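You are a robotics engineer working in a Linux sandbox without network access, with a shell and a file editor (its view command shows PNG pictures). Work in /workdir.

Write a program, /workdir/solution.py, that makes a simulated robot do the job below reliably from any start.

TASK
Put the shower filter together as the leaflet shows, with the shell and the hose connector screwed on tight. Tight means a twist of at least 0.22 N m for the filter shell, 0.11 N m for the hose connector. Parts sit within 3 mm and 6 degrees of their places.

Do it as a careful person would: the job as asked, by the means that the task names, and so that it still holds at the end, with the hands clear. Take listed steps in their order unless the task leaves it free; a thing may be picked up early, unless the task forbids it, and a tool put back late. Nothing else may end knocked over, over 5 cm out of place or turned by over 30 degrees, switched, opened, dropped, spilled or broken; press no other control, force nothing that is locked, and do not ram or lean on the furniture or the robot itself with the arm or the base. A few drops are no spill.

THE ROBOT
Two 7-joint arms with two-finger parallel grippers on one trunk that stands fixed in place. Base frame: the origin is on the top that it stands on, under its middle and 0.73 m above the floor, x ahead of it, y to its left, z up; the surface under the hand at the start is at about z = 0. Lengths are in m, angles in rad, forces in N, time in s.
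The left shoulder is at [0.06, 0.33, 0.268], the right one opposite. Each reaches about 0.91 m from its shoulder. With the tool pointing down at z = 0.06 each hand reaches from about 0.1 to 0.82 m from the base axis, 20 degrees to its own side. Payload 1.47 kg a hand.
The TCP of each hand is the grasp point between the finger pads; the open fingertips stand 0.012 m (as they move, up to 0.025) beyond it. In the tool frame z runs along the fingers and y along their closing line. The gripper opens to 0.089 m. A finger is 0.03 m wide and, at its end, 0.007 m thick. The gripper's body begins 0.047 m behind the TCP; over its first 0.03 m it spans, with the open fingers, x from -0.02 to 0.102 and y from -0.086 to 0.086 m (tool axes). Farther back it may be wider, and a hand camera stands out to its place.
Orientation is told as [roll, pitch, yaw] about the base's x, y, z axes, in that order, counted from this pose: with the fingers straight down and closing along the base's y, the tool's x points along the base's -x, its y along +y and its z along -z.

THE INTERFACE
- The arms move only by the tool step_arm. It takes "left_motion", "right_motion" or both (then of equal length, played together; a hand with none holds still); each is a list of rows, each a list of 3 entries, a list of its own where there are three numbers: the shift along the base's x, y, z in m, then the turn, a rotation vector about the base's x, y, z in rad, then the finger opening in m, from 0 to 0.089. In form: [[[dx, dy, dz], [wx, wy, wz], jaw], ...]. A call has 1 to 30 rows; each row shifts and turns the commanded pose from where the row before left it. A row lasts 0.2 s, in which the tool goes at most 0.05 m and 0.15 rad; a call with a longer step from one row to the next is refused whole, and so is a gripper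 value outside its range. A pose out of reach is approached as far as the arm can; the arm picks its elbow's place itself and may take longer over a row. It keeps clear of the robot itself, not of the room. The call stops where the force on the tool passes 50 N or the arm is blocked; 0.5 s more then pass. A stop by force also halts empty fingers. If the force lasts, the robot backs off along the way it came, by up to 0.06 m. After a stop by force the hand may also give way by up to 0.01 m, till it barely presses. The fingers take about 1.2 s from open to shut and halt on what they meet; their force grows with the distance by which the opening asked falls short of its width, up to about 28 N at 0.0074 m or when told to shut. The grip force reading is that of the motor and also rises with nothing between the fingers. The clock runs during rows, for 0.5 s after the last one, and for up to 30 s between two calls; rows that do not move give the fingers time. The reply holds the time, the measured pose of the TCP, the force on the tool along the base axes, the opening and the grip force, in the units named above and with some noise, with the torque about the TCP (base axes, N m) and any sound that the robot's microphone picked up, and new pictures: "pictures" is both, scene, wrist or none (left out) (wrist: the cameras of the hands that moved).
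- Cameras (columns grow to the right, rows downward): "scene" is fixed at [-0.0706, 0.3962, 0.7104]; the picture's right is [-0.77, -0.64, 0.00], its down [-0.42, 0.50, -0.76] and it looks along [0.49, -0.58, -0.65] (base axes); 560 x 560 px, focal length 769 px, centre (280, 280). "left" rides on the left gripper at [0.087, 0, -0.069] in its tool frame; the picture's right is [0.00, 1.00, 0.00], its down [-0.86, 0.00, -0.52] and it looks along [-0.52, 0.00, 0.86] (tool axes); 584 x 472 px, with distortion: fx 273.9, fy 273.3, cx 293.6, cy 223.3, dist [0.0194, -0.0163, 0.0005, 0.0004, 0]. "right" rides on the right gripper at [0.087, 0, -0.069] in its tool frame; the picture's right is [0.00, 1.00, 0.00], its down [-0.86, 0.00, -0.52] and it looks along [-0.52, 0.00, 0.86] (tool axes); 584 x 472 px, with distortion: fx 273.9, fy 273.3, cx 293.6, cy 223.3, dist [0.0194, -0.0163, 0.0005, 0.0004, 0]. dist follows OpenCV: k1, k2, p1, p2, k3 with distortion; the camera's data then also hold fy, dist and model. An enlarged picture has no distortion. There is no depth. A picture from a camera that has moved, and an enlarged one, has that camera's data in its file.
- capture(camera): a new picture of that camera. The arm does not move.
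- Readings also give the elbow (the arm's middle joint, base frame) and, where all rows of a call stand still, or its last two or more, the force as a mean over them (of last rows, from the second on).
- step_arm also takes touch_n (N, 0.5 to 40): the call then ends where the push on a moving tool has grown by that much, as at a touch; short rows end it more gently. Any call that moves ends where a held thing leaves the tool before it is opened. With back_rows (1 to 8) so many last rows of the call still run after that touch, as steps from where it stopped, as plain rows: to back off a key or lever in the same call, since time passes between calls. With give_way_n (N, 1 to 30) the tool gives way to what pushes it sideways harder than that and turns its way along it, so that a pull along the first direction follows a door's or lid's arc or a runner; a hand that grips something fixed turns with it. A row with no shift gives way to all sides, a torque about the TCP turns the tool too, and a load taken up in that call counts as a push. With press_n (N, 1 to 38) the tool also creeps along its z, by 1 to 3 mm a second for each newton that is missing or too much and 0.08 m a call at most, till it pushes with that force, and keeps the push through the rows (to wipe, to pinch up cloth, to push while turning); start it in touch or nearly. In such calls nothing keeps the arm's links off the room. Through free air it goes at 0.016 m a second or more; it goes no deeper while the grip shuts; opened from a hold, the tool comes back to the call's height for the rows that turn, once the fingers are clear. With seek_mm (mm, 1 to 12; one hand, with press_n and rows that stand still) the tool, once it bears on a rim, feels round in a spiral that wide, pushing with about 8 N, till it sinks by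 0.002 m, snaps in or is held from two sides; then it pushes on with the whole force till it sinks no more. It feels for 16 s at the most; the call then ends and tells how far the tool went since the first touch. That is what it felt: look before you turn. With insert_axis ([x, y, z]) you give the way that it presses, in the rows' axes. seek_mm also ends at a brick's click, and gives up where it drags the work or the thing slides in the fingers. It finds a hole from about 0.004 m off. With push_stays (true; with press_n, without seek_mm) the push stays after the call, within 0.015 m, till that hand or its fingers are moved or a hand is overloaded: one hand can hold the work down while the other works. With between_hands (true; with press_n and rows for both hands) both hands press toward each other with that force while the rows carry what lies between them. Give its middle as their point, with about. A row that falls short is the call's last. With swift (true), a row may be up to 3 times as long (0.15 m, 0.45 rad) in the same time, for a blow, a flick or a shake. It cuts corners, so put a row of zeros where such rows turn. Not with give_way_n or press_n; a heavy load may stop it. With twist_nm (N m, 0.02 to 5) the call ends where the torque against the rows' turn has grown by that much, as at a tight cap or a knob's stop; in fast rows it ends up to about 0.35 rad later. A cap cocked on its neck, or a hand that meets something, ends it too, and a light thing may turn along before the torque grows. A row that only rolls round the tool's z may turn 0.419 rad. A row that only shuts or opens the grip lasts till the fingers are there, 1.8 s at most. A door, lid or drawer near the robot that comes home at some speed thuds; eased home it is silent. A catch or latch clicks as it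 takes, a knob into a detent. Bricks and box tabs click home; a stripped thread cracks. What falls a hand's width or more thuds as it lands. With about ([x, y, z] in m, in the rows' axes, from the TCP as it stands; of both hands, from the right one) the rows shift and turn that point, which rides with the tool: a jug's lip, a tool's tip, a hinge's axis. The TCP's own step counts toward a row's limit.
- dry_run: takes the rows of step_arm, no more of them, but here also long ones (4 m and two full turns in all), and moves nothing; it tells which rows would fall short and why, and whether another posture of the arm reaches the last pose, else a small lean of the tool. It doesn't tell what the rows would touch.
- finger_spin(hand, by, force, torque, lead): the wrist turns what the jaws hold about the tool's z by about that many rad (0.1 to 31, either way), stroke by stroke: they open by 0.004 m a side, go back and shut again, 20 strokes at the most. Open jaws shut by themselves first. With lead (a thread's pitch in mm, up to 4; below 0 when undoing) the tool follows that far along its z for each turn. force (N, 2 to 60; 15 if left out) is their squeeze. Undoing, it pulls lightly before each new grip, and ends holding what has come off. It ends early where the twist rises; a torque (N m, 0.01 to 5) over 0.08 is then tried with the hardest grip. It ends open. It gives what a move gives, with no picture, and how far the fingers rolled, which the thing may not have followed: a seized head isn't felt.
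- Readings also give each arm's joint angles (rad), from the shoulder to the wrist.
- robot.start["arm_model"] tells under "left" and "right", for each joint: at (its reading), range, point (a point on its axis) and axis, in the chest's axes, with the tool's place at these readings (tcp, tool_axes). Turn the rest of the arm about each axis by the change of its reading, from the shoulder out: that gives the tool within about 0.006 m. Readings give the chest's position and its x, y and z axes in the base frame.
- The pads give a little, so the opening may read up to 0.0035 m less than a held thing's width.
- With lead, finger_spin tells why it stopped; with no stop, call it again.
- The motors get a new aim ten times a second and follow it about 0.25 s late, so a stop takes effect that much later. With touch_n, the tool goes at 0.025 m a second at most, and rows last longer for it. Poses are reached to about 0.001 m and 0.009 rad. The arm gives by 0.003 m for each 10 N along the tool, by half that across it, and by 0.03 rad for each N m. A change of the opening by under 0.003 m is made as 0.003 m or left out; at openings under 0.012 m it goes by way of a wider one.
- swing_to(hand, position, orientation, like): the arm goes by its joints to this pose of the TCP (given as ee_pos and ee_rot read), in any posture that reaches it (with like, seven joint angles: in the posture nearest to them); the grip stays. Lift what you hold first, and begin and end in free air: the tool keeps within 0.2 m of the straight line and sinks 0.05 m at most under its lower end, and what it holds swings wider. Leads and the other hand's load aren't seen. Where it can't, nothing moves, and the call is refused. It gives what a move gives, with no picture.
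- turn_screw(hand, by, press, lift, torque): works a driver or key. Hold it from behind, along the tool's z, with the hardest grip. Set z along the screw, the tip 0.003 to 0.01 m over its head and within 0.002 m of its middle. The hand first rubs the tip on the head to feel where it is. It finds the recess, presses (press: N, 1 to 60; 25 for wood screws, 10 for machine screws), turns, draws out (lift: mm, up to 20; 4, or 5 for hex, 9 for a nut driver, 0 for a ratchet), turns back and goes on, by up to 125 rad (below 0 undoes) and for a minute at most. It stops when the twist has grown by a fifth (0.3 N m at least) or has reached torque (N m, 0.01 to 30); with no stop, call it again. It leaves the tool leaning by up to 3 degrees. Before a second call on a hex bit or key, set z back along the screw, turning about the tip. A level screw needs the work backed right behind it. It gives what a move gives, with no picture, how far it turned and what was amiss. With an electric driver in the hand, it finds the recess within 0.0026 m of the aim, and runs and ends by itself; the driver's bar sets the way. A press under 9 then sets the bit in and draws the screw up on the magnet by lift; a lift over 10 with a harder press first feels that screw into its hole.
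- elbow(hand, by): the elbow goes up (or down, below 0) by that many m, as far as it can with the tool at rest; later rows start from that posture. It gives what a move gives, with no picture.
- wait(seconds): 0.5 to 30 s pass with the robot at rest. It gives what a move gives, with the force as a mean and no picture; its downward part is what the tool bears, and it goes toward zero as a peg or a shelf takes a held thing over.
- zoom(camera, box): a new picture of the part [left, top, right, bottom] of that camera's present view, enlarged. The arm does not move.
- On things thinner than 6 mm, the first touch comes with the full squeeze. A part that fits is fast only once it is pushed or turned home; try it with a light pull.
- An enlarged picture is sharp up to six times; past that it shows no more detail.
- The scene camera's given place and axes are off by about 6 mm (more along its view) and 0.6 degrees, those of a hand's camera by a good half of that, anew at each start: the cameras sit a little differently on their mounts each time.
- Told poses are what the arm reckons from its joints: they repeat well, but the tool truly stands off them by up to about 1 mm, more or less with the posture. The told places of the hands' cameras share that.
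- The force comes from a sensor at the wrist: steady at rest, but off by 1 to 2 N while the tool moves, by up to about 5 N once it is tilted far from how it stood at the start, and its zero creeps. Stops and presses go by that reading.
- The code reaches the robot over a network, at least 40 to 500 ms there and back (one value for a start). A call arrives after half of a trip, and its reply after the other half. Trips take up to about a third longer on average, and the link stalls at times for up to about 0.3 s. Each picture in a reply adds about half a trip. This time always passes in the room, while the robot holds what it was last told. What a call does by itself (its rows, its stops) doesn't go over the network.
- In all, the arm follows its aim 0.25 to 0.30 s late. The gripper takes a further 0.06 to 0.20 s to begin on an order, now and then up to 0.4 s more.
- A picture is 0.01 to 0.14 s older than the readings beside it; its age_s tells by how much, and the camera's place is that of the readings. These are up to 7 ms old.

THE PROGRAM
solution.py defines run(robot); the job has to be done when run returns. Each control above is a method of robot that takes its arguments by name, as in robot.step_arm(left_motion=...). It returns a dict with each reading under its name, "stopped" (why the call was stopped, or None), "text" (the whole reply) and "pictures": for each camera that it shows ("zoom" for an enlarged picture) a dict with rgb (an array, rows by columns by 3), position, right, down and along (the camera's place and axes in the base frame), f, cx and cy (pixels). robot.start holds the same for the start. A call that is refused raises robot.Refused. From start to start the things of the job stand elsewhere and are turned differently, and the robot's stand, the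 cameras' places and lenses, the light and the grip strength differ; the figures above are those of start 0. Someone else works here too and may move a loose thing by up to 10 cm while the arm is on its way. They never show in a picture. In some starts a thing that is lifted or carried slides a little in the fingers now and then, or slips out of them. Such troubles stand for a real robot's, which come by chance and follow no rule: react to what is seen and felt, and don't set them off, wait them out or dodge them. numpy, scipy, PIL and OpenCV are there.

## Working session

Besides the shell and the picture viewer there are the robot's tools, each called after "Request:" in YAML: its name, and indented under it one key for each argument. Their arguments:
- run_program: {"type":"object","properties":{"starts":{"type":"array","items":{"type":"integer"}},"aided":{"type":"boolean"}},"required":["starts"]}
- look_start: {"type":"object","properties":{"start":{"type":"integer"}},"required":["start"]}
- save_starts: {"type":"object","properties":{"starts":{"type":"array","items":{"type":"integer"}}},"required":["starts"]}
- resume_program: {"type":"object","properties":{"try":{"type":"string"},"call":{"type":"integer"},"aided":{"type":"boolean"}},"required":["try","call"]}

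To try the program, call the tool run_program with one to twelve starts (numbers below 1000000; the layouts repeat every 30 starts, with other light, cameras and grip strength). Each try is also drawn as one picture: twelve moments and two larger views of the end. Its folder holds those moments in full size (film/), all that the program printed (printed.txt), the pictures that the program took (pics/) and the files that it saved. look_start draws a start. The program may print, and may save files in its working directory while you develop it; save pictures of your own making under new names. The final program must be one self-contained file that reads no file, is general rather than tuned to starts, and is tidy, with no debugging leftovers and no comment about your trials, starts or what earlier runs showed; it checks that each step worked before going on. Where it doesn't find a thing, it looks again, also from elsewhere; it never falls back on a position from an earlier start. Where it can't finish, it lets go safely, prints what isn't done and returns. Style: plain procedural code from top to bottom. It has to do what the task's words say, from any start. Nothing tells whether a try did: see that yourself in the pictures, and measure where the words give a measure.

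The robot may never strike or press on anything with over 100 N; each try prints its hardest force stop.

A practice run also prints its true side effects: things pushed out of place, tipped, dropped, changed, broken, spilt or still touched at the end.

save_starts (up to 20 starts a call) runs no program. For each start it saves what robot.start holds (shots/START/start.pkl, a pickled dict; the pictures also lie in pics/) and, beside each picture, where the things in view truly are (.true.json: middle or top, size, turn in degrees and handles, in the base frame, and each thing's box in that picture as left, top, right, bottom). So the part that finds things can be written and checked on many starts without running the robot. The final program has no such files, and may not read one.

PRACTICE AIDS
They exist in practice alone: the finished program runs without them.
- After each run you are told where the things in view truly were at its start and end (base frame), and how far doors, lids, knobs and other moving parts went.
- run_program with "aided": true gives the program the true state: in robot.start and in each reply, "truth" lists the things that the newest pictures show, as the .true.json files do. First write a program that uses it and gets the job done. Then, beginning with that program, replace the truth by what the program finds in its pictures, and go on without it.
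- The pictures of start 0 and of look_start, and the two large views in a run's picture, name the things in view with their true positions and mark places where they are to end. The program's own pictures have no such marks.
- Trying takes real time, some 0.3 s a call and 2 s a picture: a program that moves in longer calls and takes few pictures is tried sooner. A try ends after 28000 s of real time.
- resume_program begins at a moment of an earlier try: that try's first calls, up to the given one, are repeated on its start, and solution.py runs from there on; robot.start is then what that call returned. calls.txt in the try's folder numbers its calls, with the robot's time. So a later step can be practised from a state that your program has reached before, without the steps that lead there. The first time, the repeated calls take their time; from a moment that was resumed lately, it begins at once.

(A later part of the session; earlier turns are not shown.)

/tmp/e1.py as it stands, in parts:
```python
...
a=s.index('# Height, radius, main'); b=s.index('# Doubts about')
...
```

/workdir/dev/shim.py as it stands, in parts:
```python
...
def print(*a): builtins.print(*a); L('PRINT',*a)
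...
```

```bash
cd /workdir && cat src/b_vision.py src/e_find.py
```

```text
# ---------------------------------------------------------------- pictures

def make_view(picture, tool, jaw, mount, cast):
    """A picture with its camera; `mount` (shift, turn) and colour `cast` are that camera's running corrections."""
    rgb = picture["rgb"].astype(np.float32)
    return {"log": np.log(rgb + 20), "size": np.array(rgb.shape[1::-1]), "f": picture["f"],
            "centre": np.array([picture["cx"], picture["cy"]]) - 0.5, "place": np.array(picture["position"]),
            "axes": frame(picture["along"], picture["right"]), "tool": tool, "jaw": jaw, "mount": mount, "cast": cast}


def camera(view):
    return view["place"] + view["axes"] @ view["mount"][:3], view["axes"] @ turn(view["mount"][3:])


def project(view, points):
    eye, axes = camera(view)
    local = (points - eye) @ axes
    return view["centre"] + view["f"] * local[..., :2] / np.maximum(local[..., 2:], 1e-3)


def scale_at(view, point):
    """Pixels per metre at a point."""
    eye, axes = camera(view)
    return view["f"] / max((point - eye) @ axes[:, 2], 0.03)


def in_picture(view, points, border=3):
    pixels = project(view, points)
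    return np.all((pixels > border) & (pixels < view["size"] - 1 - border), axis=-1)


def sample(image, pixels):
    return cv2.remap(image, pixels.astype(np.float32), None, cv2.INTER_LINEAR, borderMode=cv2.BORDER_REPLICATE)


def visible(view, points, bodies):
    """Which points are in the picture and hidden neither by the fingers nor by `bodies` (name: pose)."""
    rays = unit(camera(view)[0] - points)
    seen = in_picture(view, points)
    for name, pose in bodies.items():
        nearest = np.einsum("ij,ij->i", middle(name, pose) - points, rays)
        miss = np.linalg.norm(points + rays * nearest[:, None] - middle(name, pose), axis=1)
        size = np.hypot(RADIUS[name], HEIGHT[name] / 2)
        test = seen & (miss < size) & (nearest > -size)
        steps = np.maximum(nearest[test] - size, 0)[:, None] + np.arange(0.001, 2 * size, 0.0013)
        along = points[test, None] + steps[..., None] * rays[test, None]
        seen[test] = part_distance(name, pose, along).min(axis=1, initial=1) > -0.0003
    position, rot = view["tool"]
    start, way = (points - position) @ rot, rays @ rot + 1e-9
    half, tip = view["jaw"] / 2, fingertip(view["jaw"])
    for box in ([[-0.0165, half - 0.0005, -0.02], [0.0165, half + 0.009, tip + 0.001]],
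                [[-0.0165, half, -0.02], [0.0165, half + 0.015, tip - 0.008]],
                [[-0.02, half - 0.01, -0.06], [0.02, half + 0.03, tip - 0.04]]):
        for side in (1, -1):
            cuts = (np.array(box)[:, None] * [1, side, 1] - start) / way
            seen &= np.maximum(cuts.min(0).max(1), 0) > cuts.max(0).min(1)
    return seen


def seen_edges(name, pose, view, others, spacing):
    """The visible edge points of a part, their pixels and their normals in the picture."""
    points, tangents = outline(name, pose, camera(view)[0], spacing)
    seen = visible(view, points, {**others, name: pose})
    points, tangents = points[seen], tangents[seen]
    pixels = project(view, points)
    return points, pixels, unit(project(view, points + tangents * 1e-4) - pixels)[:, ::-1] * [1, -1]


def gradients(view):
    if "gradients" not in view:
        smooth = cv2.GaussianBlur(view["log"], (0, 0), 1.0)
        view["gradients"] = cv2.Sobel(smooth, -1, 1, 0) / 8, cv2.Sobel(smooth, -1, 0, 1) / 8
    return view["gradients"]


def edge_strength(gx, gy, nx, ny, half):
    """0 to 1: how clear an edge with normal (nx, ny) these colour gradients make."""
    across = ((gx * nx + gy * ny) ** 2).sum(-1)
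    return across / (across + half ** 2) * (across / ((gx * gx + gy * gy).sum(-1) + 1e-9)) ** 3


def match_edges(name, pose, view, others, reach):
    """For each edge point: the point, the way in which it is measured, its miss (m) and its clearness."""
    points, pixels, normals = seen_edges(name, pose, view, others, 0.0018)
    if not len(points):
        return points, points, np.zeros(0), np.zeros(0)
    eye, axes = camera(view)
    local = (points - eye) @ axes
    way = np.column_stack([normals, -(normals * local[:, :2]).sum(1) / local[:, 2]]) * view["f"] / local[:, 2:]
    span = max(reach * scale_at(view, points.mean(0)), 1.2)
    steps = np.arange(-round(8 * span), round(8 * span) + 1) / 4
    gx, gy = (sample(g, pixels[:, None] + steps[:, None] * normals[:, None]) for g in gradients(view))
    nx, ny = normals[:, 0, None, None], normals[:, 1, None, None]
    strength = edge_strength(gx, gy, nx, ny, 0.06)
    steep = ((gx * nx + gy * ny) ** 2).sum(-1)
    steep = ndimage.gaussian_filter1d(steep, 2, axis=1, mode="nearest")
    peak = np.pad((steep[:, 1:-1] >= steep[:, :-2]) & (steep[:, 1:-1] >= steep[:, 2:]), ((0, 0), (1, 1)))
    best = np.argmax(peak * strength * steep ** 0.15 * np.exp(-0.5 * (steps / span) ** 2), axis=1)
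    gain = np.linalg.norm(way, axis=1)
    return points, way @ axes.T / gain[:, None], steps[best] / gain, (peak * strength)[np.arange(len(best)), best]


def fit(name, pose, views, others, loose=FREE, mount=None, reaches=(0.002, 0.0015, 0.001, 0.0007, 0.0005, 0.0005)):
    """Pull a pose onto the pictures' edges; `loose` is its doubt (sideways, up, tilt). Corrects a given `mount` too."""
    spread = np.repeat([loose, (1e-8, 1e-8, 1e-8) if mount is None else MOUNT], [2, 1, 3], axis=1).ravel()
    moved = np.r_[np.zeros(6), np.zeros(6) if mount is None else mount]
    for reach in reaches:
        centre = middle(name, pose)
        system, pull = np.diag(spread ** -2.0), -moved / spread ** 2
        for view in views:
            points, way, miss, clear = match_edges(name, pose, view, others, reach)
            eye, axes = camera(view)
            rows = np.hstack([way, np.cross(points - centre, way), -way @ axes, -np.cross(points - eye, way) @ axes])
            weight = clear / (1 + (miss / reach) ** 2) / (0.001 + 1.5 / scale_at(view, centre)) ** 2
            system += rows.T @ (rows * weight[:, None])
            pull += rows.T @ (weight * miss)
        change = np.linalg.solve(system, pull)
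        moved += change
        axis = turn(change[3:6]) @ pose[1]
        pose = centre + change[:3] - axis * HEIGHT[name] / 2, axis
        if mount is not None:
            mount += change[6:]
    return pose


# ---------------------------------------------------------------- finding things

def hues(view):
    """Log red/green and log blue/green of each pixel, less the camera's colour cast, which fades in bright parts."""
    smooth = cv2.GaussianBlur(view["log"], (0, 0), 0.8)
    share = np.interp(smooth[..., 1:2], [5.15, 5.5, 5.62], [1, 0.47, 0])
    return smooth[..., [0, 2]] - smooth[..., 1:2] - np.float32(share * view["cast"])


def balance(views):
    """Find a camera's colour cast from how it shows the board."""
    for _ in range(3):
        offsets = np.vstack([hues(view)[::4, ::4].reshape(-1, 2) for view in views]) - BOARD_COLOUR
        board = np.linalg.norm(offsets, axis=1) < 0.16
        if board.mean() > 0.04:
            views[0]["cast"] += np.median(offsets[board], axis=0)


def likeness(view, colour):
    """0 to 1 for each pixel: how much it is of this colour."""
    if colour not in view:
        a, b, width = (np.array(value, np.float32) for value in COLOURS[colour])
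        offset = hues(view) - a
        offset -= np.clip(offset @ (b - a) / ((b - a) @ (b - a)), 0, 1)[..., None] * (b - a)
        view[colour] = 1 / (1 + ((offset ** 2).sum(-1) / (1.7 * width) ** 2) ** 2)
    return view[colour]


def edge_maps(view, slack):
    """Edge clearness for eight directions, spread by `slack` pixels."""
    if ("edges", 0) not in view:
        gx, gy = gradients(view)
        view["edges", 0] = np.array([edge_strength(gx, gy, np.float32(np.cos(a)), np.float32(np.sin(a)), 0.05)
                                     for a in np.arange(8) * np.pi / 8])
    if ("edges", slack) not in view:
        disc = cv2.getStructuringElement(cv2.MORPH_ELLIPSE, (2 * slack + 1,) * 2)
        view["edges", slack] = np.array([cv2.dilate(cv2.blur(m, (3, 3)), disc) for m in view["edges", 0]])
    return view["edges", slack]


def rate(name, pose, views, others, shifts=np.zeros((1, 3)), slack=0.0):
    """0 to 1 for each shift of a pose: how well the part's edges and colours agree with the pictures."""
    points, colours, outward = surface(name, pose, 0.004)
    colours[(colours == "steel") & (outward[:, 2] < 0.45)] = ""  # these faces mirror the table
    centre, edges, marks = middle(name, pose), [], {}
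    for view in views:
        if not in_picture(view, centre, -20):
            continue
        moved = (project(view, centre + shifts) - project(view, centre))[:, None] + 0.5
        lines, pixels, normals = seen_edges(name, pose, view, others, 0.003)
        u, v = np.clip(pixels + moved, 0, view["size"] - 1).astype(int).transpose(2, 0, 1)
        ways = np.round(np.arctan2(normals[:, 1], normals[:, 0]) * 8 / np.pi).astype(int) % 8
        edges.append(edge_maps(view, round(slack * scale_at(view, centre)))[ways, v, u])
        stub = (lines - pose[0]) @ pose[1] > 0.059
        if name == "shell" and stub.any():  # only its stub tells the shell's top from its mouth
            marks.setdefault("stub", []).append(3 * edges[-1][:, stub])
        seen = ((unit(camera(view)[0] - points) * outward).sum(1) > 0.3) & (colours != "")
        seen[seen] = visible(view, points[seen], {**others, name: pose})
        for colour in set(colours[seen]):
            pixels = project(view, points[seen & (colours == colour)])
            u, v = np.clip(pixels + moved, 0, view["size"] - 1).astype(int).transpose(2, 0, 1)
            marks.setdefault(colour, []).append(likeness(view, colour)[v, u])
    if not marks:
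        return np.zeros(len(shifts))
    edges, marks = np.hstack(edges), [np.hstack(mark) for mark in marks.values()]
    weights = [min(mark.shape[1], 30) for mark in marks]
    marked = np.exp(np.average([np.log(np.minimum(mark.mean(1), 1) + 0.01) for mark in marks], 0, weights))
    return edges.sum(1) / (edges.shape[1] + 8) * marked


def support(job, points):
    """The height of the table, the board or its rails under points."""
    at, axes, half = job.boxes["rails"]
    return np.where(np.all((abs((points - at) @ axes) < half * 0.8)[..., :2], axis=-1), half[2], ground(job, points))


def at_rest(job, name, spot, axis):
    """The pose of a part that rests with its middle over a spot."""
    return np.array([*spot[:2], support(job, spot) + rest_height(name, axis)]) - axis * HEIGHT[name] / 2, axis


def resting_poses(job, name, spot):
    """The ways in which a part may rest over a spot: upright, upside down, lying or, by a prop, leaning."""
    around = spot * [1, 1, 0] + circles(np.array([[0.02, BOARD_TOP], [RADIUS[name] + 0.025, BOARD_TOP]]), 0.02)[0]
    itself, symmetric = STAGES if name in STAGES else [name], name in SYMMETRIC
    propped = np.ptp(ground(job, around)) > 0 or room_distance(job, around, itself).min() < 0.01
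    axes = [UP] + [direction(a, 0.35) for a in np.arange(6 * propped) * np.pi / 3]
    axes += [] if symmetric else [-axis for axis in axes]
    axes += [direction(a, tilt) for tilt in lying_tilts(name) for a in np.arange(10 if symmetric else 20) * np.pi / 10]
    return [at_rest(job, name, spot, axis) for axis in axes]


def search(name, poses, views, others, reach, loose=FREE):
    """The best rating and pose to be had from these poses, shifted by up to `reach`; the first wins a near tie."""
    grid = np.arange(-round(reach / 0.003), round(reach / 0.003) + 1) * 0.003
    shifts = np.array(list(itertools.product(grid, grid, [0])))
    ratings = np.array([rate(name, pose, views, others, shifts, 0.0018) for pose in poses])
    fits = [(0.0, 0.0, poses[0])]
    for i in {0, *np.argsort(-ratings.max(1))[:4]}:
        if ratings[i].max() > max(0.6 * ratings.max(), 0.03):
            pose = poses[i][0] + shifts[ratings[i].argmax()], poses[i][1]
            near = [view for view in views if in_picture(view, middle(name, pose), -20)]
            pose = fit(name, pose, near, others, loose)
            upside_down = pose[1][2] < -0.85 and name not in SYMMETRIC
            rating = rate(name, pose, near, others)[0] * (0.7 if upside_down else 1.0)
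            fits.append((rating * (1.1 if i == 0 else 1.0), rating, pose))
    return best_of(fits)[1:]


def plan_view(views, points, colour, hidden=None):
    """How much a grid of points is of a colour, as a mean over the pictures that show them."""
    total, count = np.zeros(points.shape[:2], np.float32), np.full(points.shape[:2], 1e-3, np.float32)
    for view in views:
        seen = visible(view, points.reshape(-1, 3), {}).reshape(total.shape)
        image = likeness(view, colour).copy()
        for body in hidden or []:
            hull = cv2.convexHull(np.clip(project(view, body), -2e4, 2e4).astype(np.int32))
            cv2.fillConvexPoly(image, hull, 0)
            cv2.polylines(image, [hull], True, 0, 7)
        total += seen * sample(image, project(view, points))
        count += seen
    return total / count


def table_grid(height):
    x, y = np.mgrid[0.06:0.7:0.003, -0.72:0.72:0.003]
    return np.stack([x, y, np.full_like(x, height)], -1)


def patch(views, colour, height):
    """Middle, axes and half size of the largest patch of a colour; its y axis runs along its length."""
    points = table_grid(height)
    labels, count = ndimage.label(ndimage.binary_opening(plan_view(views, points, colour) > 0.4, iterations=2))
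    if not count:
        return None
    largest = labels == 1 + np.bincount(labels.ravel())[1:].argmax()
    centre, size, degrees = cv2.minAreaRect(points[largest][:, :2].astype(np.float32))
    yaw = (np.radians(degrees + 90 * (size[0] > size[1])) + np.pi / 2) % np.pi - np.pi / 2
    return np.array([*centre, 0]), turn(UP * yaw), np.array([min(size) / 2, max(size) / 2, height])


def find_leaflet(views):
    """The middle of the leaflet's foot and its axes: where a white strip of its width begins."""
    points = table_grid(0.0)
    white, best = plan_view(views, points, "white"), (-1.0, None)
    pivot = np.array(white.shape[::-1]) / 2
    for degrees in range(-25, 26):
        warp = cv2.getRotationMatrix2D(pivot, degrees, 1)
        strips = cv2.blur(cv2.warpAffine(white, warp, white.shape[::-1]), (round(LEAFLET[1] / 0.003), 5))
        rise = strips[5:] - strips[:-5]
        row, column = np.unravel_index(rise.argmax(), rise.shape)
        j, i = cv2.invertAffineTransform(warp) @ [column, row + 2.5, 1]
        place = points[0, 0] + 0.003 * np.array([i, j, 0]), turn(-UP * np.radians(degrees))
        best = best_of([best, (rise.max(), place)])
    return best[1] if best[0] > 0.25 else None


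def find_furniture(job, views):
    board, cloth, leaflet = patch(views, "teal", BOARD_TOP), patch(views, "yellow", 0.015), find_leaflet(views)
    if board is None or leaflet is None or abs(board[2][:2] - BOARD_HALF).max() > 0.025:
        return False
    job.board, job.leaflet = board[:2], leaflet
    job.boxes["rails"] = board[0] + board[1] @ RAILS[0], board[1], RAILS[1]
    if cloth is not None and cloth[2][1] > 0.03:
        job.boxes["cloth"] = cloth[0], cloth[1], cloth[2] + [0.005, 0.005, 0.035]
    return True


def vacant(job, points):
    """Which points are clear of the leaflet and of the robot's mast and feet."""
    feet = [np.linalg.norm((points - arm.point[0])[..., :2], axis=-1) - 0.085 for arm in job.arm.values()]
    return np.minimum.reduce([box_distance(points, *MAST[1]), leaflet_distance(job, points) + 0.01, *feet]) > 0.015


def likely_spots(job, name, views, others):
    """Where the part's main colour stands out, other than on things that are accounted for."""
    points = table_grid(0.007 + COLOUR_HEIGHT[name])
    wedge = LEAFLET * [[x, y, z] for x, z in ((0, 0), (0.78, 1), (1, 0)) for y in (-0.51, 0.51)]
    hidden = [job.leaflet[0] + wedge @ job.leaflet[1].T] + [surface(*body, 0.008)[0] for body in others.items()]
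    plan, size = plan_view(views, points, MAIN_COLOUR[name], hidden), RADIUS[name] / 0.004
    heat = cv2.GaussianBlur(plan, (0, 0), size) - cv2.GaussianBlur(plan, (0, 0), 2.5 * size)
    wood = ndimage.binary_opening(plan_view(views, points, "wood") > 0.4, iterations=3) | (ground(job, points) > 0)
    table = cv2.fillConvexPoly(np.zeros(wood.shape, np.uint8), cv2.convexHull(cv2.findNonZero(np.uint8(wood))), 1)
    free = ndimage.binary_erosion(table, iterations=5) & vacant(job, points)
    peaks = free & (heat == ndimage.maximum_filter(heat, 11)) & (heat > 0.02)
    return points[peaks][np.argsort(-heat[peaks])[:6]]


def best_views(views, point):
    """For each camera, the picture that has a point best in view; the nearest comes first."""
    def cost(view):
        return np.linalg.norm(camera(view)[0] - point) - sum(in_picture(view, point, border) for border in (3, 45))

    first, *rest = sorted(views, key=cost)
    return [first] + [view for view in rest if view["mount"] is not first["mount"] and in_picture(view, point, 25)][:1]


def credit(job, name, rating, pose, view):
    """What a rated pose is worth: 0 if it cannot be believed, more if upright or unmoved, less if tried in vain."""
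    centre = middle(name, pose)
    rating *= in_picture(view, surface(name, pose, 0.008)[0]).mean() * vacant(job, centre)
    unmoved = name in job.parts and np.linalg.norm(middle(name, job.parts[name]) - centre) < 0.025
    misses = sum(other == name and np.linalg.norm(place - centre) < 0.025 for other, place in job.missed)
    return rating * (rating > SEEN) * (1 + 0.3 * unmoved) * (1 + 0.3 * (angle(pose[1], UP) < 0.1)) * 0.7 ** misses


def guesses_on_table(job, name, views, others):
    """Credit, pose and name for each place on the table where a part may be; a doubtful one gets a second opinion."""
    for spot in likely_spots(job, name, views, others):
        for view in best_views(views, spot):
            poses = [along_ray(view, (spot - axis * COLOUR_HEIGHT[name], axis), foot[2])
                     for foot, axis in resting_poses(job, name, spot)]
            rating, pose = search(name, poses, [view], others, 0.027, RESTING)
            pose = along_ray(view, pose, at_rest(job, name, middle(name, pose), pose[1])[0][2])
            yield credit(job, name, rating, pose, view), pose, name
            if rating < 0.6 * SEEN or (rating > CLEAR and angle(pose[1], UP) < 0.1):
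                break


def apart(a, b):
    """Whether two parts, each given as name and pose, have room beside each other."""
    return np.hypot(*(middle(*a) - middle(*b))[:2]) > min(0.8 * (RADIUS[a[0]] + RADIUS[b[0]]), 0.036)


def guesses_on_cup(job, views, cup):
    """Credit and pose of the next part, should it be on the cup already; the cup is found anew in each picture."""
    name, stages = ORDER[job.stage], STAGES[job.stage:job.stage + 2]
    for view in best_views(views, cup[0]):
        _, under = best_of(search(stage, [cup], [view], {}, 0.009, RESTING) for stage in stages)
        rating, pose = search(name, poses_on_cup(name, under[0]), [view], {stages[0]: under}, 0.003, RESTING)
        yield credit(job, name, rating, pose, view), shifted(pose, cup[0] - under[0]), "on the cup"


def find_parts(job, views, guesses):
    """The likeliest pose of each part, from earlier guesses and these pictures; a place goes to one part only."""
    cup, loose, found, worths = STAGES[job.stage], ORDER[job.stage:], {}, {}
    for group in (STAGES[job.stage:job.stage + 2] + ["cartridge", "shell"], ["ring", "strainer", "connector"]):
        names = [name for name in group if name in STAGES + loose]
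        guesses += [guess for name in names for guess in guesses_on_table(job, name, views, found)]
        for worth, pose, name in sorted(guesses, key=lambda guess: -guess[0]):
            part = cup if name in STAGES else name
            if name in names and part not in found and worth > 0 and all(apart((name, pose), b) for b in found.items()):
                found[part], worths[part] = pose, worth
    if loose and cup in found:
        guesses += guesses_on_cup(job, views, found[cup])
        worth, pose, _ = best_of(guess for guess in guesses if guess[2] == "on the cup")
        if worth > worths.get(loose[0], 0):
            found[loose[0]] = pose
    return found


def along_ray(view, pose, height):
    """A pose slid along the line of sight till its foot is at this height."""
    ray = pose[0] - camera(view)[0]
    return pose[0] + ray * (height - pose[0][2]) / ray[2], pose[1]


def poses_on_cup(name, foot):
    """The ways in which a part may sit on the cup: home, too high or cocked."""
    cocked = (0.01, 0.36), (0.012, 0.21), (0.02, 0.27), (0.032, 0.27), (0.048, 0.27)
    ways = [(high, UP) for high in (0, 0.009, 0.02, 0.032, 0.048)]
    ways += [(high, direction(a, tilt)) for high, tilt in cocked for a in np.arange(12) * np.pi / 6]
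    return [(foot + UP * (SEAT[name] + HEIGHT[name] / 2 + high) - axis * HEIGHT[name] / 2, axis) for high, axis in ways]


def survey(job):
    """Look over the table with both hands, from other places if need be, and find all that is not yet fitted."""
    wanted, found, guesses = [STAGES[job.stage]] + ORDER[job.stage:], {}, []
    for x, y, z, bearing in STATIONS + job.setbacks % 3 * np.array([-0.015, 0.025, -0.015, 0.1]):
        hands = sorted(SIDE, key=lambda hand: SIDE[hand] * tool_of(job, hand)[0][1])
        hands = [hand for hand in hands if travel(job, hand, [tool_down([x, SIDE[hand] * y, z], SIDE[hand] * bearing)])]
        views = []
        for hand in hands:
            grip(job, hand, OPEN)
            views += [zoom(job, hand, box) for box in ([0, 0, 330, 280], [254, 0, 584, 280])]
            balance(views[-2:])
        if not views or not (job.boxes or find_furniture(job, views)):
            continue
        found = find_parts(job, views, guesses)
        job.parts.update(found)
        if len(found) == len(wanted):
            break
    job.parts = found
    if wanted[0] not in found and job.stage:
        job.stage -= 1  # the part fitted last may have come off
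    for name in wanted[:2]:
        if name not in found:
            raise Setback(f"the {name} is not to be seen")


def besides(job, name):
    """All other parts, held or not."""
    held = {job.held[hand][0]: carried(job, hand) for hand in SIDE if job.held[hand]}
    return {other: pose for other, pose in {**job.parts, **held}.items() if other != name}


def stands(pose):
    return angle(pose[1], UP) < 0.06 and pose[0][2] < 0.022


def on_cup(job, name):
    foot, axis = job.parts.get(STAGES[job.stage], (UP, -UP))
    near = np.hypot(*(middle(name, job.parts[name]) - foot)[:2]) < 0.015
    return near and angle(axis, UP) < 0.4 and [name] == ORDER[job.stage:][:1]


def refine(job, name, poses, views, reach):
    """Rating and pose of a part near known poses; a part that stands or lies is put on what it rests on."""
    others = besides(job, name)
    rating, pose = search(name, poses, views, others, reach)
    if name in SYMMETRIC and pose[1][2] < 0:
        pose = pose[0] + pose[1] * HEIGHT[name], -pose[1]
    lowest = at_rest(job, name, middle(name, pose), pose[1])[0][2]
    if stands(pose):
        tops = support(job, pose[0] + 0.008 * np.array([direction(a) for a in np.arange(6)]))
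        pose = along_ray(views[0], (pose[0], UP), tops[abs(tops - pose[0][2]).argmin()])
        pose = fit(name, pose, views, others, LEVEL)[0], UP
    elif abs(pose[0][2] - lowest) < 0.004:
        pose = fit(name, along_ray(views[0], pose, lowest), views, others, RESTING)
    return rating, pose


def examine(job, hand, name):
    """Measure a part from where the hand is, with a second look from beside if it does not stand plainly."""
    centre = middle(name, job.parts[name])
    views = [look(job, hand, centre, 0.07)]
    fitted = on_cup(job, name)
    poses = poses_on_cup(name, cup_of(job)[0]) if fitted else resting_poses(job, name, centre)
    known = job.parts[name] if fitted else at_rest(job, name, centre, job.parts[name][1])
    rating, pose = refine(job, name, [poses[0], known], views, 0.015)
    if rating < CLEAR or not stands(pose):
        here = job.aim[hand]
        asides = [shifted(here, here[1][:, 1] * side + UP * 0.02) for side in (0.06, -0.06)]
        aside = max(asides, key=lambda tool: hand_clearance(job, tool, job.jaw[hand]))
        if hand_clearance(job, aside, job.jaw[hand]) > 0.01 and not job.held[hand]:
            move(job, hand, aside)
            views.append(look(job, hand, centre, 0.07))
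            move(job, hand, here)
        rating, pose = refine(job, name, [pose] + poses, views, 0.009 if fitted else 0.027)
    if rating < SEEN:
        raise Setback(f"the {name} is not where it was seen")
    job.parts[name] = pose


def examine_neighbours(job, hand, name):
    near = [other for other, pose in besides(job, name).items() if np.linalg.norm(pose[0] - job.parts[name][0]) < 0.14]
    views = [zoom(job, hand, [60, 0, 524, 380])] if near else []
    for other in near:
        rating, pose = refine(job, other, [job.parts[other]], views, 0.015)
        if rating > CLEAR and stands(pose):
            job.parts[other] = pose


def calibrate(job, hand):
    """Find how a hand's camera sits on its mount, from looks at one standing part from all round."""
    def fitness(name):
        foot, axis = job.parts[name]
        doubts = [angle(axis, UP) > 0.15, abs(board_margin(job, foot)) < 0.02, foot[2] > 0.025]
        return sum(doubts) + (name in ("ring", "connector")) / 2 + np.linalg.norm(foot - [0.27, SIDE[hand] * 0.1, 0])

    name = min(job.parts, key=fitness)
    foot, views, poses = job.parts[name][0], [], []
    park(job, OTHER[hand])
    for bearing, ahead, aside, high in ((-1.3, 0, 0, 0.24), (-0.4, 0.04, 0.06, 0.15), (0.6, -0.03, -0.05, 0.16),
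                                        (1.6, 0.03, 0, 0.14), (2.7, 0, 0.04, 0.2), (2.9, 0, -0.04, 0.14)):
        tool = tool_down(foot + UP * high, -SIDE[hand] * bearing)
        if travel(job, hand, [shifted(tool, tool[1] @ [ahead, aside, 0])]):
            view = look(job, hand, middle(name, job.parts[name]), 0.06)
            rating, pose = refine(job, name, [(foot, UP), job.parts[name]], [view], 0.018)
            if rating < SEEN:
                raise Setback(f"the {name} is not where it was seen")
            views.append(view)
            poses.append(pose)
    if len(views) < 3:
        raise Setback(f"the {hand} hand cannot look round the {name}")
    pose = np.mean([pose[0] for pose in poses], 0), unit(np.mean([pose[1] for pose in poses], 0))
    if angle(pose[1], UP) < 0.08:
        pose = np.array([*pose[0][:2], support(job, pose[0])]), UP
    reaches = 0.004, 0.004, 0.003, 0.002, 0.0015, 0.001, 0.0007, 0.0005, 0.0005
    pose = fit(name, pose, views, besides(job, name), LEVEL if stands(pose) else FREE, job.mount[hand], reaches)
    if min(rate(name, pose, [view], besides(job, name), slack=0.0007)[0] for view in views) < SEEN:
        job.mount[hand][:] = 0
        raise Setback(f"the looks at the {name} do not agree")
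    job.parts[name] = pose
```

View /workdir/runs/059_start235/film.png

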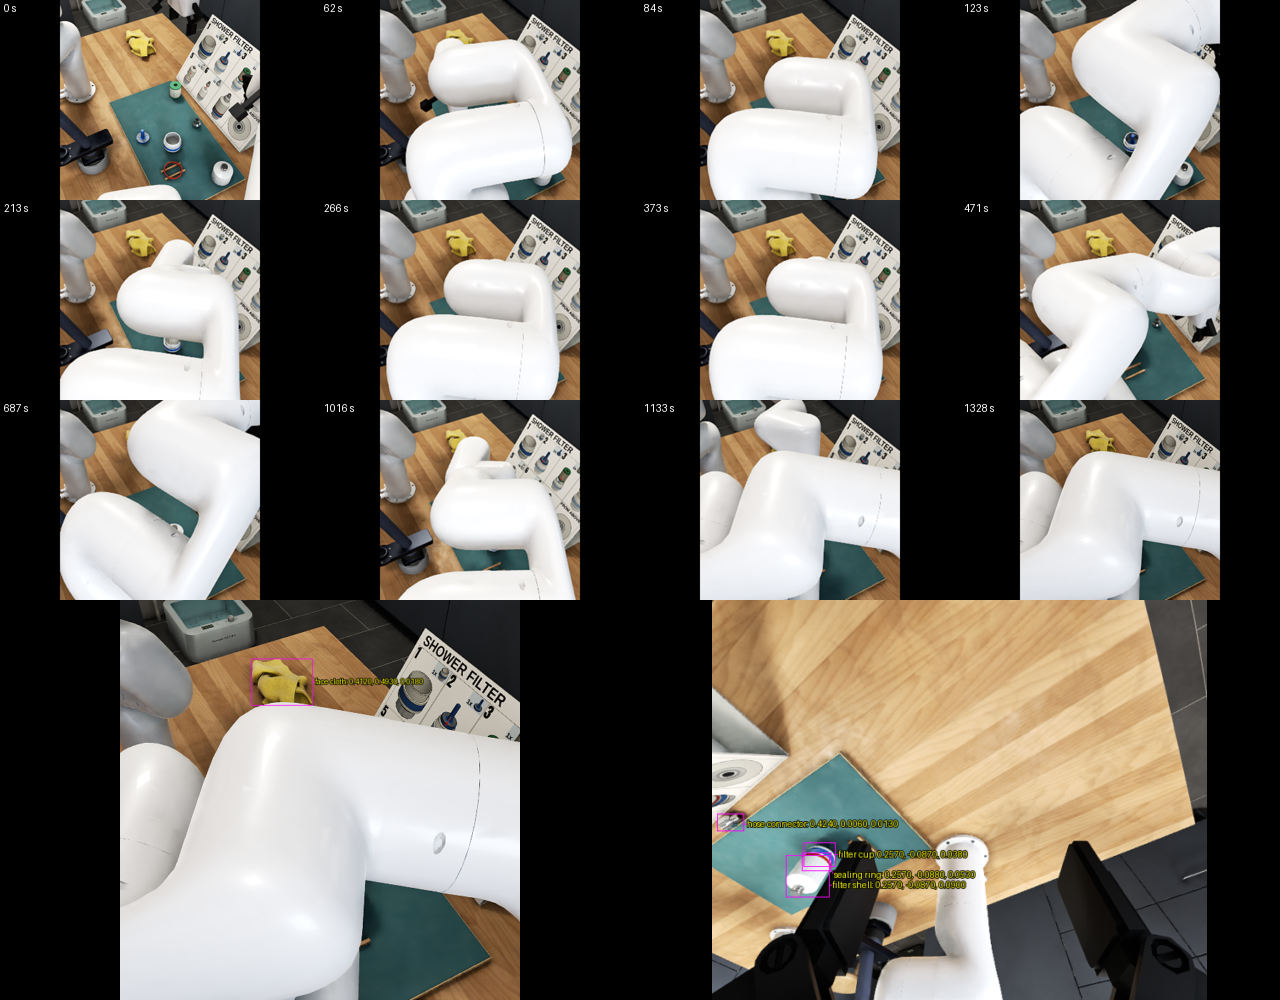

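```bash
cd /workdir && cat dev/fake.py; cat dev/res.py; cat dev/shim.py; cat dev/tfree.py; cat dev/mk.sh
```

```text
exec(open('/workdir/dev/vt.py').read())
def truth_job(s):
    vs,T,st=start_views(s)
    job = SimpleNamespace(reply=dict(st), parts={n:tpose(T,n) for n in NM}, boxes={}, missed=[], dead_ends=dict.fromkeys(SIDE,0), setbacks=0, arm={h: load_arm(st, h) for h in SIDE}, mount={h: np.zeros(6) for h in SIDE},
                          held=dict.fromkeys(SIDE), jaw=dict.fromkeys(SIDE, 0.089),stage=0,surveys=0)
    b=T['teal work board']; R=turn(UP*np.radians(b['yaw']+90)); job.board=np.array(b['centre'])*[1,1,0],R
    job.boxes['rails']=job.board[0]+R@RAILS[0],R,RAILS[1]
    b=T['shower filter leaflet']; R=turn(UP*np.radians(b['yaw']+90)); job.leaflet=np.array(b['centre'])*[1,1,0]-R[:,0]*0.0965,R
    if 'face cloth' in T: job.boxes['cloth']=np.array(T['face cloth']['centre'])*[1,1,0]+[.01,0,0],np.eye(3),np.array([.06,.125,.05])
    job.aim = {h: tool_of(job, h) for h in SIDE}
    return job
def setq(job,h,q):
    p,R=forward(job.arm[h],q[None])[:2]; job.reply.update({h+'_joint angles':list(q),h+'_ee_pos':p[0],h+'_ee_rot':Rotation.from_matrix(R[0]@TOOL_DOWN).as_euler('xyz')}); job.aim[h]=p[0],R[0]
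def swing(job,h,q,depth=0): setq(job,h,q); LEGS.append(job.aim[h][0]); return True
LEGS=[]
# res.py jobfile [code]: solution.py that goes on from a saved job
import sys,base64,subprocess
b=base64.b64encode(open(sys.argv[1],'rb').read())
code=sys.argv[2] if len(sys.argv)>2 else "for name in ORDER[job.stage:]: add_part(job,name)"
if code.endswith('.py'): code=open(code).read()
open('/tmp/res.py','w').write(f'''
import base64
CODE={code!r}
def MAIN(robot):
    job=D.job=SimpleNamespace(**dict(dict(done=False,dead_ends=dict.fromkeys(SIDE,0),missed=[],cast={{h:np.zeros(2) for h in SIDE}}),**pickle.loads(base64.b64decode({b!r}))),robot=robot); D.calls={int(sys.argv[1].split('job_')[1].split('_')[0])}
    job.reply=robot.wait(seconds=0.5)
    exec(CODE,globals()|dict(job=job,robot=robot))
''')
subprocess.run(['dev/mk.sh','/tmp/res.py'])


# ======== development shim
import builtins, functools, pickle, time, traceback, os
NM={'cup':'filter cup','strainer':'strainer','cartridge':'pleated cartridge','ring':'sealing ring','shell':'filter shell','connector':'hose connector'}
D=SimpleNamespace(T={},depth=0,t=0,n=0,job=None,calls=0,views=[])
def L(*a):
    with open('log.txt','a') as f: builtins.print('%4d %3.0f'%(D.calls,D.t),' '*D.depth+' '.join(str(x) for x in a),file=f)
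def F(v,k=1000,n=1): return '['+' '.join('%.*f'%(n,x*k) for x in v)+']'
def print(*a): builtins.print(*a); L('PRINT',*a)
def TR(n):
    x=D.T.get(NM[n.split()[0]])
    return '%s%s y%d t%d'%(n[:4],F(x['centre'],n=0),x['yaw'],x['tilt']) if x else ''
class Logged:
    def __init__(s,r): s.r=r; s.start=r.start; s.Refused=r.Refused
    def __getattr__(s,name):
        def call(**k):
            try: r=getattr(s.r,name)(**k)
            except s.r.Refused as e: D.calls+=1; L('REFUSED',name,str(e)[:200]); raise
            D.t=r.get('t',D.t); D.calls+=1; t=r.get('truth')
            if t: D.T.update({x['name']:x for x in (t if isinstance(t,list) else t['things'])})
            if name in('zoom','capture'): return r
            h=k.get('hand') or ('left' if 'left_motion' in k else 'right')
            ex=[l[:260] for l in r['text'].split('\n') if not l.startswith(('t:','left_','right_','chest','left joints','right joints'))]
            ex=[e.split('; the commanded pose')[0].replace('the force on the tool changed by as much as was asked','TOUCH') for e in ex]
            op=' '.join('%s=%.2g'%(a[:5],b) for a,b in k.items() if a.endswith(('_n','_nm','_mm')))
            j=D.job; tr=[TR(n) for n in ORDER[j.stage:][:1]+['cup']] if j and (op or r[h+'_grasp_force']>5) else []
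            L('.'+name[:5],h[0],op,F(r[h+'_ee_pos']),F(r[h+'_ee_rot'],1,2),'F'+F(r[h+'_wrist_force'],1),'M'+F(r[h+'_moment'],1,2),'w%.1f g%.0f'%(r[h+'_gripper_width']*1000,r[h+'_grasp_force']),*tr,*ex)
            return r
        return call
def traced(name):
    f=globals()[name]
    def g(*a,**k):
        L(name,*[x if isinstance(x,str) else '%.3g'%x for x in a if isinstance(x,(str,float,int))]); D.depth+=1; t=time.process_time()
        if name in SNAP: pickle.dump({k:{a:b for a,b in v.items() if a!='pictures'} if k=='reply' else v for k,v in vars(D.job).items() if k!='robot'},open('job_%d_%s.pkl'%(D.calls,name),'wb'))
        try: r=f(*a,**k)
        finally: D.depth-=1
        if isinstance(r,(float,np.floating)) or r is False or time.process_time()-t>4 and name in('travel','free_grasps','find_parts'): L(name,'->',r if np.isscalar(r) else '','cpu %.1f'%(time.process_time()-t))
        return r
    globals()[name]=g
SNAP=('add_part','tighten','run_down','seat_ring','let_go','take','put_on')
for n in 'survey calibrate take set_down put_on press_home press_on centre_ring seat_ring run_down tighten add_part let_go check_hold examine travel find_parts free_grasps'.split(): traced(n)
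def PS(name,pose):
    x=D.T.get(NM[name.split()[0]]); base=name.split()[0]
    return F(pose[0])+' tilt %.1f'%np.degrees(angle(pose[1],UP))+(' err'+F(middle(base,pose)-x['centre'])+' t%d'%x['tilt'] if x else '')
def draw(view,bodies,tag,others={}):
    im=(np.exp(view['log'])-19.5).clip(0,255).astype(np.uint8)[...,::-1].copy()
    D.n+=1; fn='v%04d_%d_%s'%(D.calls,D.n,tag.replace(' ','_'))
    pickle.dump(dict({k:view[k] for k in('size','f','centre','place','axes','tool','jaw')},mount=view['mount'].copy(),cast=view['cast'].copy(),png=cv2.imencode('.png',im)[1],bodies=bodies,others=others,truth=dict(D.T)),open(fn+'.pkl','wb'))
    for n,p in bodies.items():
        for u in seen_edges(n,p,view,{**others,**bodies},0.003)[1]: cv2.circle(im,(int(u[0]*16),int(u[1]*16)),16,(255,0,255),-1,cv2.LINE_AA,4)
    cv2.imwrite(fn+'.jpg',im)
_refine,_search,_find_parts,_new_job,_run,_calibrate=refine,search,find_parts,new_job,run,calibrate
def refine(job,name,poses,views,reach):
    r,p=_refine(job,name,poses,views,reach); L('SEE',name,'%.2f'%r,len(views),PS(name,p))
    for v in views: draw(v,{name:p},name,besides(job,name))
    return r,p
def search(name,poses,views,others,reach,*a):
    r,p=_search(name,poses,views,others,reach,*a)
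    if reach==0.003 and not a:
        L('HELD',name,'%.2f'%r,PS(name,p),'d'+F((p[0]-poses[0][0])@views[0]['tool'][1]),'was',PS(name,poses[0])); draw(views[0],{name:p},'held '+name)
    return r,p
def find_parts(job,views,guesses):
    found=_find_parts(job,views,guesses)
    L('CAST',*[F(v['cast'],1,2) for v in views[::2]])
    for n,p in found.items(): L('FOUND',n,PS(n,p))
    for v in views: draw(v,found,'survey')
    return found
def calibrate(job,hand):
    _calibrate(job,hand); L('MOUNT',F(job.mount[hand]),*[n+PS(n,p) for n,p in job.parts.items()][:0])
def new_job(robot):
    D.job=_new_job(robot); return D.job
def run(robot):
    try: MAIN(Logged(robot))
    except Exception: L(traceback.format_exc()); raise
    finally: L('END cpu %.0f'%time.process_time(),'rss',__import__('resource').getrusage(0).ru_maxrss//1024)
MAIN=_run
exec(open('/workdir/dev/fake.py').read())
import collections
C=collections.Counter()
for k in range(int(sys.argv[1]),int(sys.argv[2])):
    rng=np.random.default_rng(k); s=int(rng.integers(30)); job=truth_job(s); job.setbacks=0
    name=['connector','shell','cartridge','strainer','cup'][k%5]
    if name!='cup':
        job.stage=ORDER.index(name)
        for n in ['cup']+ORDER[:job.stage]: del job.parts[n]
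        job.parts[STAGES[job.stage]]=np.array([0.285,0.0,0.01]),UP
        for n in ORDER[job.stage+1:]:
            if np.linalg.norm(job.parts[n][0]-cup_of(job)[0])<0.08: del job.parts[n]
    while 1:
        ax=direction(rng.uniform(0,6.28),rng.choice(lying_tilts(name)))
        c=np.array([rng.uniform(0.15,0.5),rng.uniform(-0.35,0.3),0]); c[2]=ground(job,c)+rest_height(name,ax)
        P=surface(name,(c-ax*HEIGHT[name]/2,ax),0.005)[0]
        if room_distance(job,P,[name]).min()>0 and (P[:,2]-ground(job,P)).min()>-0.001: break
    job.parts[name]=c-ax*HEIGHT[name]/2,ax
    ok=lambda: next(free_grasps(job,'right',name,0),None) is not None
    if ok(): r='ok'
    else:
        job.parts={name:job.parts[name]}
        if ok(): r='part'
        else:
            job.boxes={}
            if ok(): r='rails/cloth'
            else:
                job.leaflet=(np.array([9.,0,0]),np.eye(3)); r='leaflet' if ok() else 'edge'
    C[name,r]+=1
print(sorted(C.items()))
#!/bin/bash
cd /workdir; cat src/[a-z]_*.py dev/shim.py "$@" > solution.py; python -m py_compile solution.py
```

```bash
cd /workdir && python - <<'E'
import json,cv2,numpy as np,glob
ims=[]
for f in sorted(glob.glob('runs/059_start235/pics/*_zoom.json'))[-4:]:
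    j=json.load(open(f)); im=cv2.imread(f[:-4]+'png')
    p=np.array([0.424,0.006,0.013])-j['position']
    u=j['cx']+j['f']*(p@j['right'])/(p@j['along']); v=j['cy']+j['f']*(p@j['down'])/(p@j['along'])
    print(f,im.shape,u,v)
    if 0<u<im.shape[1] and 0<v<im.shape[0]:
        ims.append(cv2.resize(cv2.getRectSubPix(im,(160,160),(u,v)),None,fx=3,fy=3,interpolation=cv2.INTER_CUBIC))
cv2.imwrite('/tmp/a.png',np.hstack(ims))
E
grep -n "left the tool" runs/059_start235/calls.txt | cut -c1-200; sed -n 1,5p runs/059_start235/calls.txt | cut -c1-200; wc -l runs/059_start235/calls.txt; cat /tmp/f_steps_push.py | sed -n '/def approach/,/^def take/p'
```

```text
runs/059_start235/pics/578_zoom.json (475, 584, 3) -378.86483963807893 -156.84877103975765
runs/059_start235/pics/580_zoom.json (475, 584, 3) -135.57960930282866 355.8777843961118
runs/059_start235/pics/582_zoom.json (475, 584, 3) 389.2648257799733 617.8840565987452
runs/059_start235/pics/584_zoom.json (475, 584, 3) 338.52297479514476 529.9028492608904
1 0.8 s step_arm
2 1.7 s step_arm
3 2.6 s step_arm
4 3.4 s step_arm
5 7.5 s swing_to
539 runs/059_start235/calls.txt
def approach(job, hand, name, loyalty):
    """Come up to a free grasp of a part and give it; where there is none, make room for the next attempt."""
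    try:
        return reach_first(job, hand, free_grasps(job, hand, name, loyalty))[1]
    except Setback:
        if not on_cup(job, name):
            push_clear(job, hand, name)
        raise


def close_on(job, hand, name, tool):
    """Feel the way to a grasp and grip the part."""
    if move(job, hand, tool, 0.005, touch_n=4):
        raise Setback(f"the fingers met something on their way to the {name}")
    if name == "ring":
        for jaw in np.linspace(0.026, WIDTH[name], 3):
            grip(job, hand, jaw)
    elif abs(grip(job, hand, 0) - WIDTH[name]) > 0.004:
        raise Setback(f"the fingers did not close on the {name}")


def hand_for(job, point):
    """The hand that is better placed for a point; now and then the left one gets its turn at the middle."""
    return "left" if point[1] > (-0.15 if job.setbacks % 3 == 2 else 0.15) else "right"


def take(job, name):Traceback (most recent call last):
  File "<stdin>", line 10, in <module>
    return _nx.concatenate(arrs, 1, dtype=dtype, casting=casting)
           ~~~~~~~~~~~~~~~^^^^^^^^^^^^^^^^^^^^^^^^^^^^^^^^^^^^^^^
ValueError: need at least one array to concatenate
```

View /tmp/a.png

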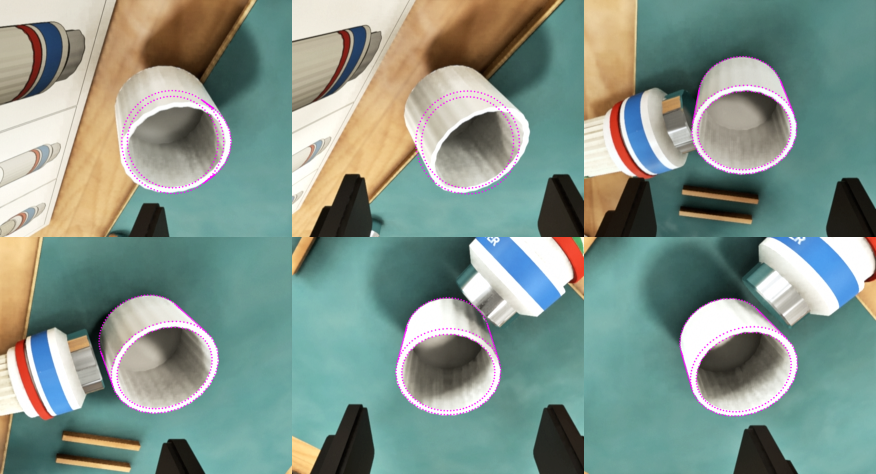

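```bash
cd /workdir && cat > dev/crop.py <<'E'
# crop.py rundir x y z first last out [size]
import json,cv2,numpy as np,glob,sys
d=sys.argv[1]; P=np.array([float(a) for a in sys.argv[2:5]]); a,b=int(sys.argv[5]),int(sys.argv[6]); S=float(sys.argv[8]) if len(sys.argv)>8 else 0.07
ims=[]
for f in sorted(glob.glob(d+'/pics/*_zoom.json')):
    n=int(f.split('/')[-1].split('_')[0])
    if not a<=n<=b: continue
    j=json.load(open(f)); im=cv2.imread(f[:-4]+'png')
    p=P-j['position']; z=p@j['along']
    u=j['cx']+j['f']*(p@j['right'])/z; v=j['cy']+j['f']*(p@j['down'])/z
    if z>0 and 0<u<im.shape[1] and 0<v<im.shape[0]:
        s=int(2*S*j['f']/z)
        c=cv2.resize(cv2.getRectSubPix(im,(s,s),(u,v)),(320,320),interpolation=cv2.INTER_CUBIC); cv2.putText(c,str(n),(4,20),0,0.7,(255,0,255),2); ims.append(c)
ims=ims[:8]
while len(ims)%4: ims.append(ims[0]*0)
cv2.imwrite(sys.argv[7],np.vstack([np.hstack(ims[i:i+4]) for i in range(0,len(ims),4)]))
E
sed -n '300,380p' runs/059_start235/calls.txt | awk '{printf "%s:%s:%s ", $1,$2,$4}'; echo; ls runs/059_start235/pics | grep png | cut -d_ -f1 | tr '\n' ' '; python dev/crop.py runs/059_start235 0.424 0.006 0.013 380 600 /tmp/c235.png; sed -n '/def push_clear/,/^def approach/p' /tmp/f_steps_push.py
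```

```text
300:652.7:zoom 301:654.5:step_arm 302:654.6:zoom 303:654.8:zoom 304:686.8:swing_to 305:688.5:step_arm 306:690.6:step_arm 307:691.4:step_arm 308:692.4:step_arm 309:693.2:step_arm 310:694.3:swing_to 311:696.9:swing_to 312:698.6:step_arm 313:698.7:zoom 314:698.9:zoom 315:700.7:step_arm 316:700.8:zoom 317:701.0:zoom 318:733.6:swing_to 319:736.5:swing_to 320:736.7:zoom 321:739.4:swing_to 322:739.5:zoom 323:741.8:swing_to 324:742.1:zoom 325:744.9:swing_to 326:745.0:zoom 327:747.8:swing_to 328:748.0:zoom 329:749.9:swing_to 330:750.0:zoom 331:753.8:step_arm 332:756.6:step_arm 333:757.5:step_arm 334:758.4:step_arm 335:759.6:step_arm 336:763.4:swing_to 337:765.9:swing_to 338:767.6:step_arm 339:767.7:zoom 340:767.9:zoom 341:768.9:step_arm 342:769.1:zoom 343:769.3:zoom 344:801.0:swing_to 345:804.2:swing_to 346:804.4:zoom 347:807.0:swing_to 348:807.1:zoom 349:810.6:swing_to 350:810.8:zoom 351:813.3:swing_to 352:813.4:zoom 353:816.2:swing_to 354:816.4:zoom 355:819.1:swing_to 356:819.2:zoom 357:822.9:step_arm 358:825.0:step_arm 359:825.9:step_arm 360:826.7:step_arm 361:828.8:step_arm 362:832.1:swing_to 363:834.0:swing_to 364:835.7:step_arm 365:835.8:zoom 366:836.0:zoom 367:837.0:step_arm 368:837.1:zoom 369:837.3:zoom 370:869.4:swing_to 371:871.0:step_arm 372:873.2:step_arm 373:874.1:step_arm 374:874.9:step_arm 375:875.8:step_arm 376:876.8:swing_to 377:879.5:swing_to 378:881.1:step_arm 379:881.3:zoom 380:881.5:zoom 
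000 000 000 009 010 013 014 018 021 023 025 028 030 034 035 041 047 048 056 057 060 073 086 087 089 090 094 096 098 101 103 105 108 114 117 118 129 130 132 143 144 152 154 155 159 163 164 166 185 186 188 194 199 202 203 211 213 252 254 266 268 294 295 300 310 311 313 314 325 326 328 329 340 341 343 344 355 356 358 359 363 365 367 369 371 373 382 383 385 386 390 392 394 396 398 400 409 410 412 413 424 425 427 428 439 440 442 443 454 455 457 458 461 463 466 468 470 472 481 482 484 485 496 497 499 500 503 505 507 509 512 514 523 524 526 527 538 539 541 542 552 553 555 556 560 562 564 566 568 570 574 576 578 580 582 584 def push_clear(job, hand, name):
    """Push a hemmed-in part a little way toward open ground with the closed fingers."""
    pose, ranked = job.parts[name], []
    points, centre = surface(name, pose, 0.008)[0], middle(name, pose)
    for bearing, side in itertools.product(np.arange(16) * np.pi / 8, (1, -1)):
        way = direction(bearing)
        behind = centre + way * (((points - centre) @ way).min() - 0.022)
        first = tool_down([*behind[:2], BOARD_TOP + 0.003 + fingertip(0)], bearing + side * np.pi / 2)
        last, swept = shifted(first, way * 0.05), points + np.multiply.outer([[0], [0.02], [0.04]], way)
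        now, *gaps = np.minimum(room_distance(job, swept, [name]), 0.03 + 8 * (swept[..., 2] - ground(job, swept))).min(1)
        if min(hand_clearance(job, first, 0), hand_clearance(job, last, 0, [name]), min(gaps) - min(now, 0)) > 0.002:
            merit = gaps[1] + 0.01 * abs(way @ pose[1]) + 0.01 * way @ unit(WORKPLACE - centre)
            ranked.append((merit, [backed(first, HOVER), first, last]))
    grip(job, hand, 0)
    _, first, last = reach_first(job, hand, [tools for _, tools in sorted(ranked, key=lambda entry: -entry[0])])
    if not move(job, hand, first, 0.005, touch_n=3):
        move(job, hand, last, 0.002, touch_n=4)
        move(job, hand, first, 0.005)


def approach(job, hand, name, loyalty):
```

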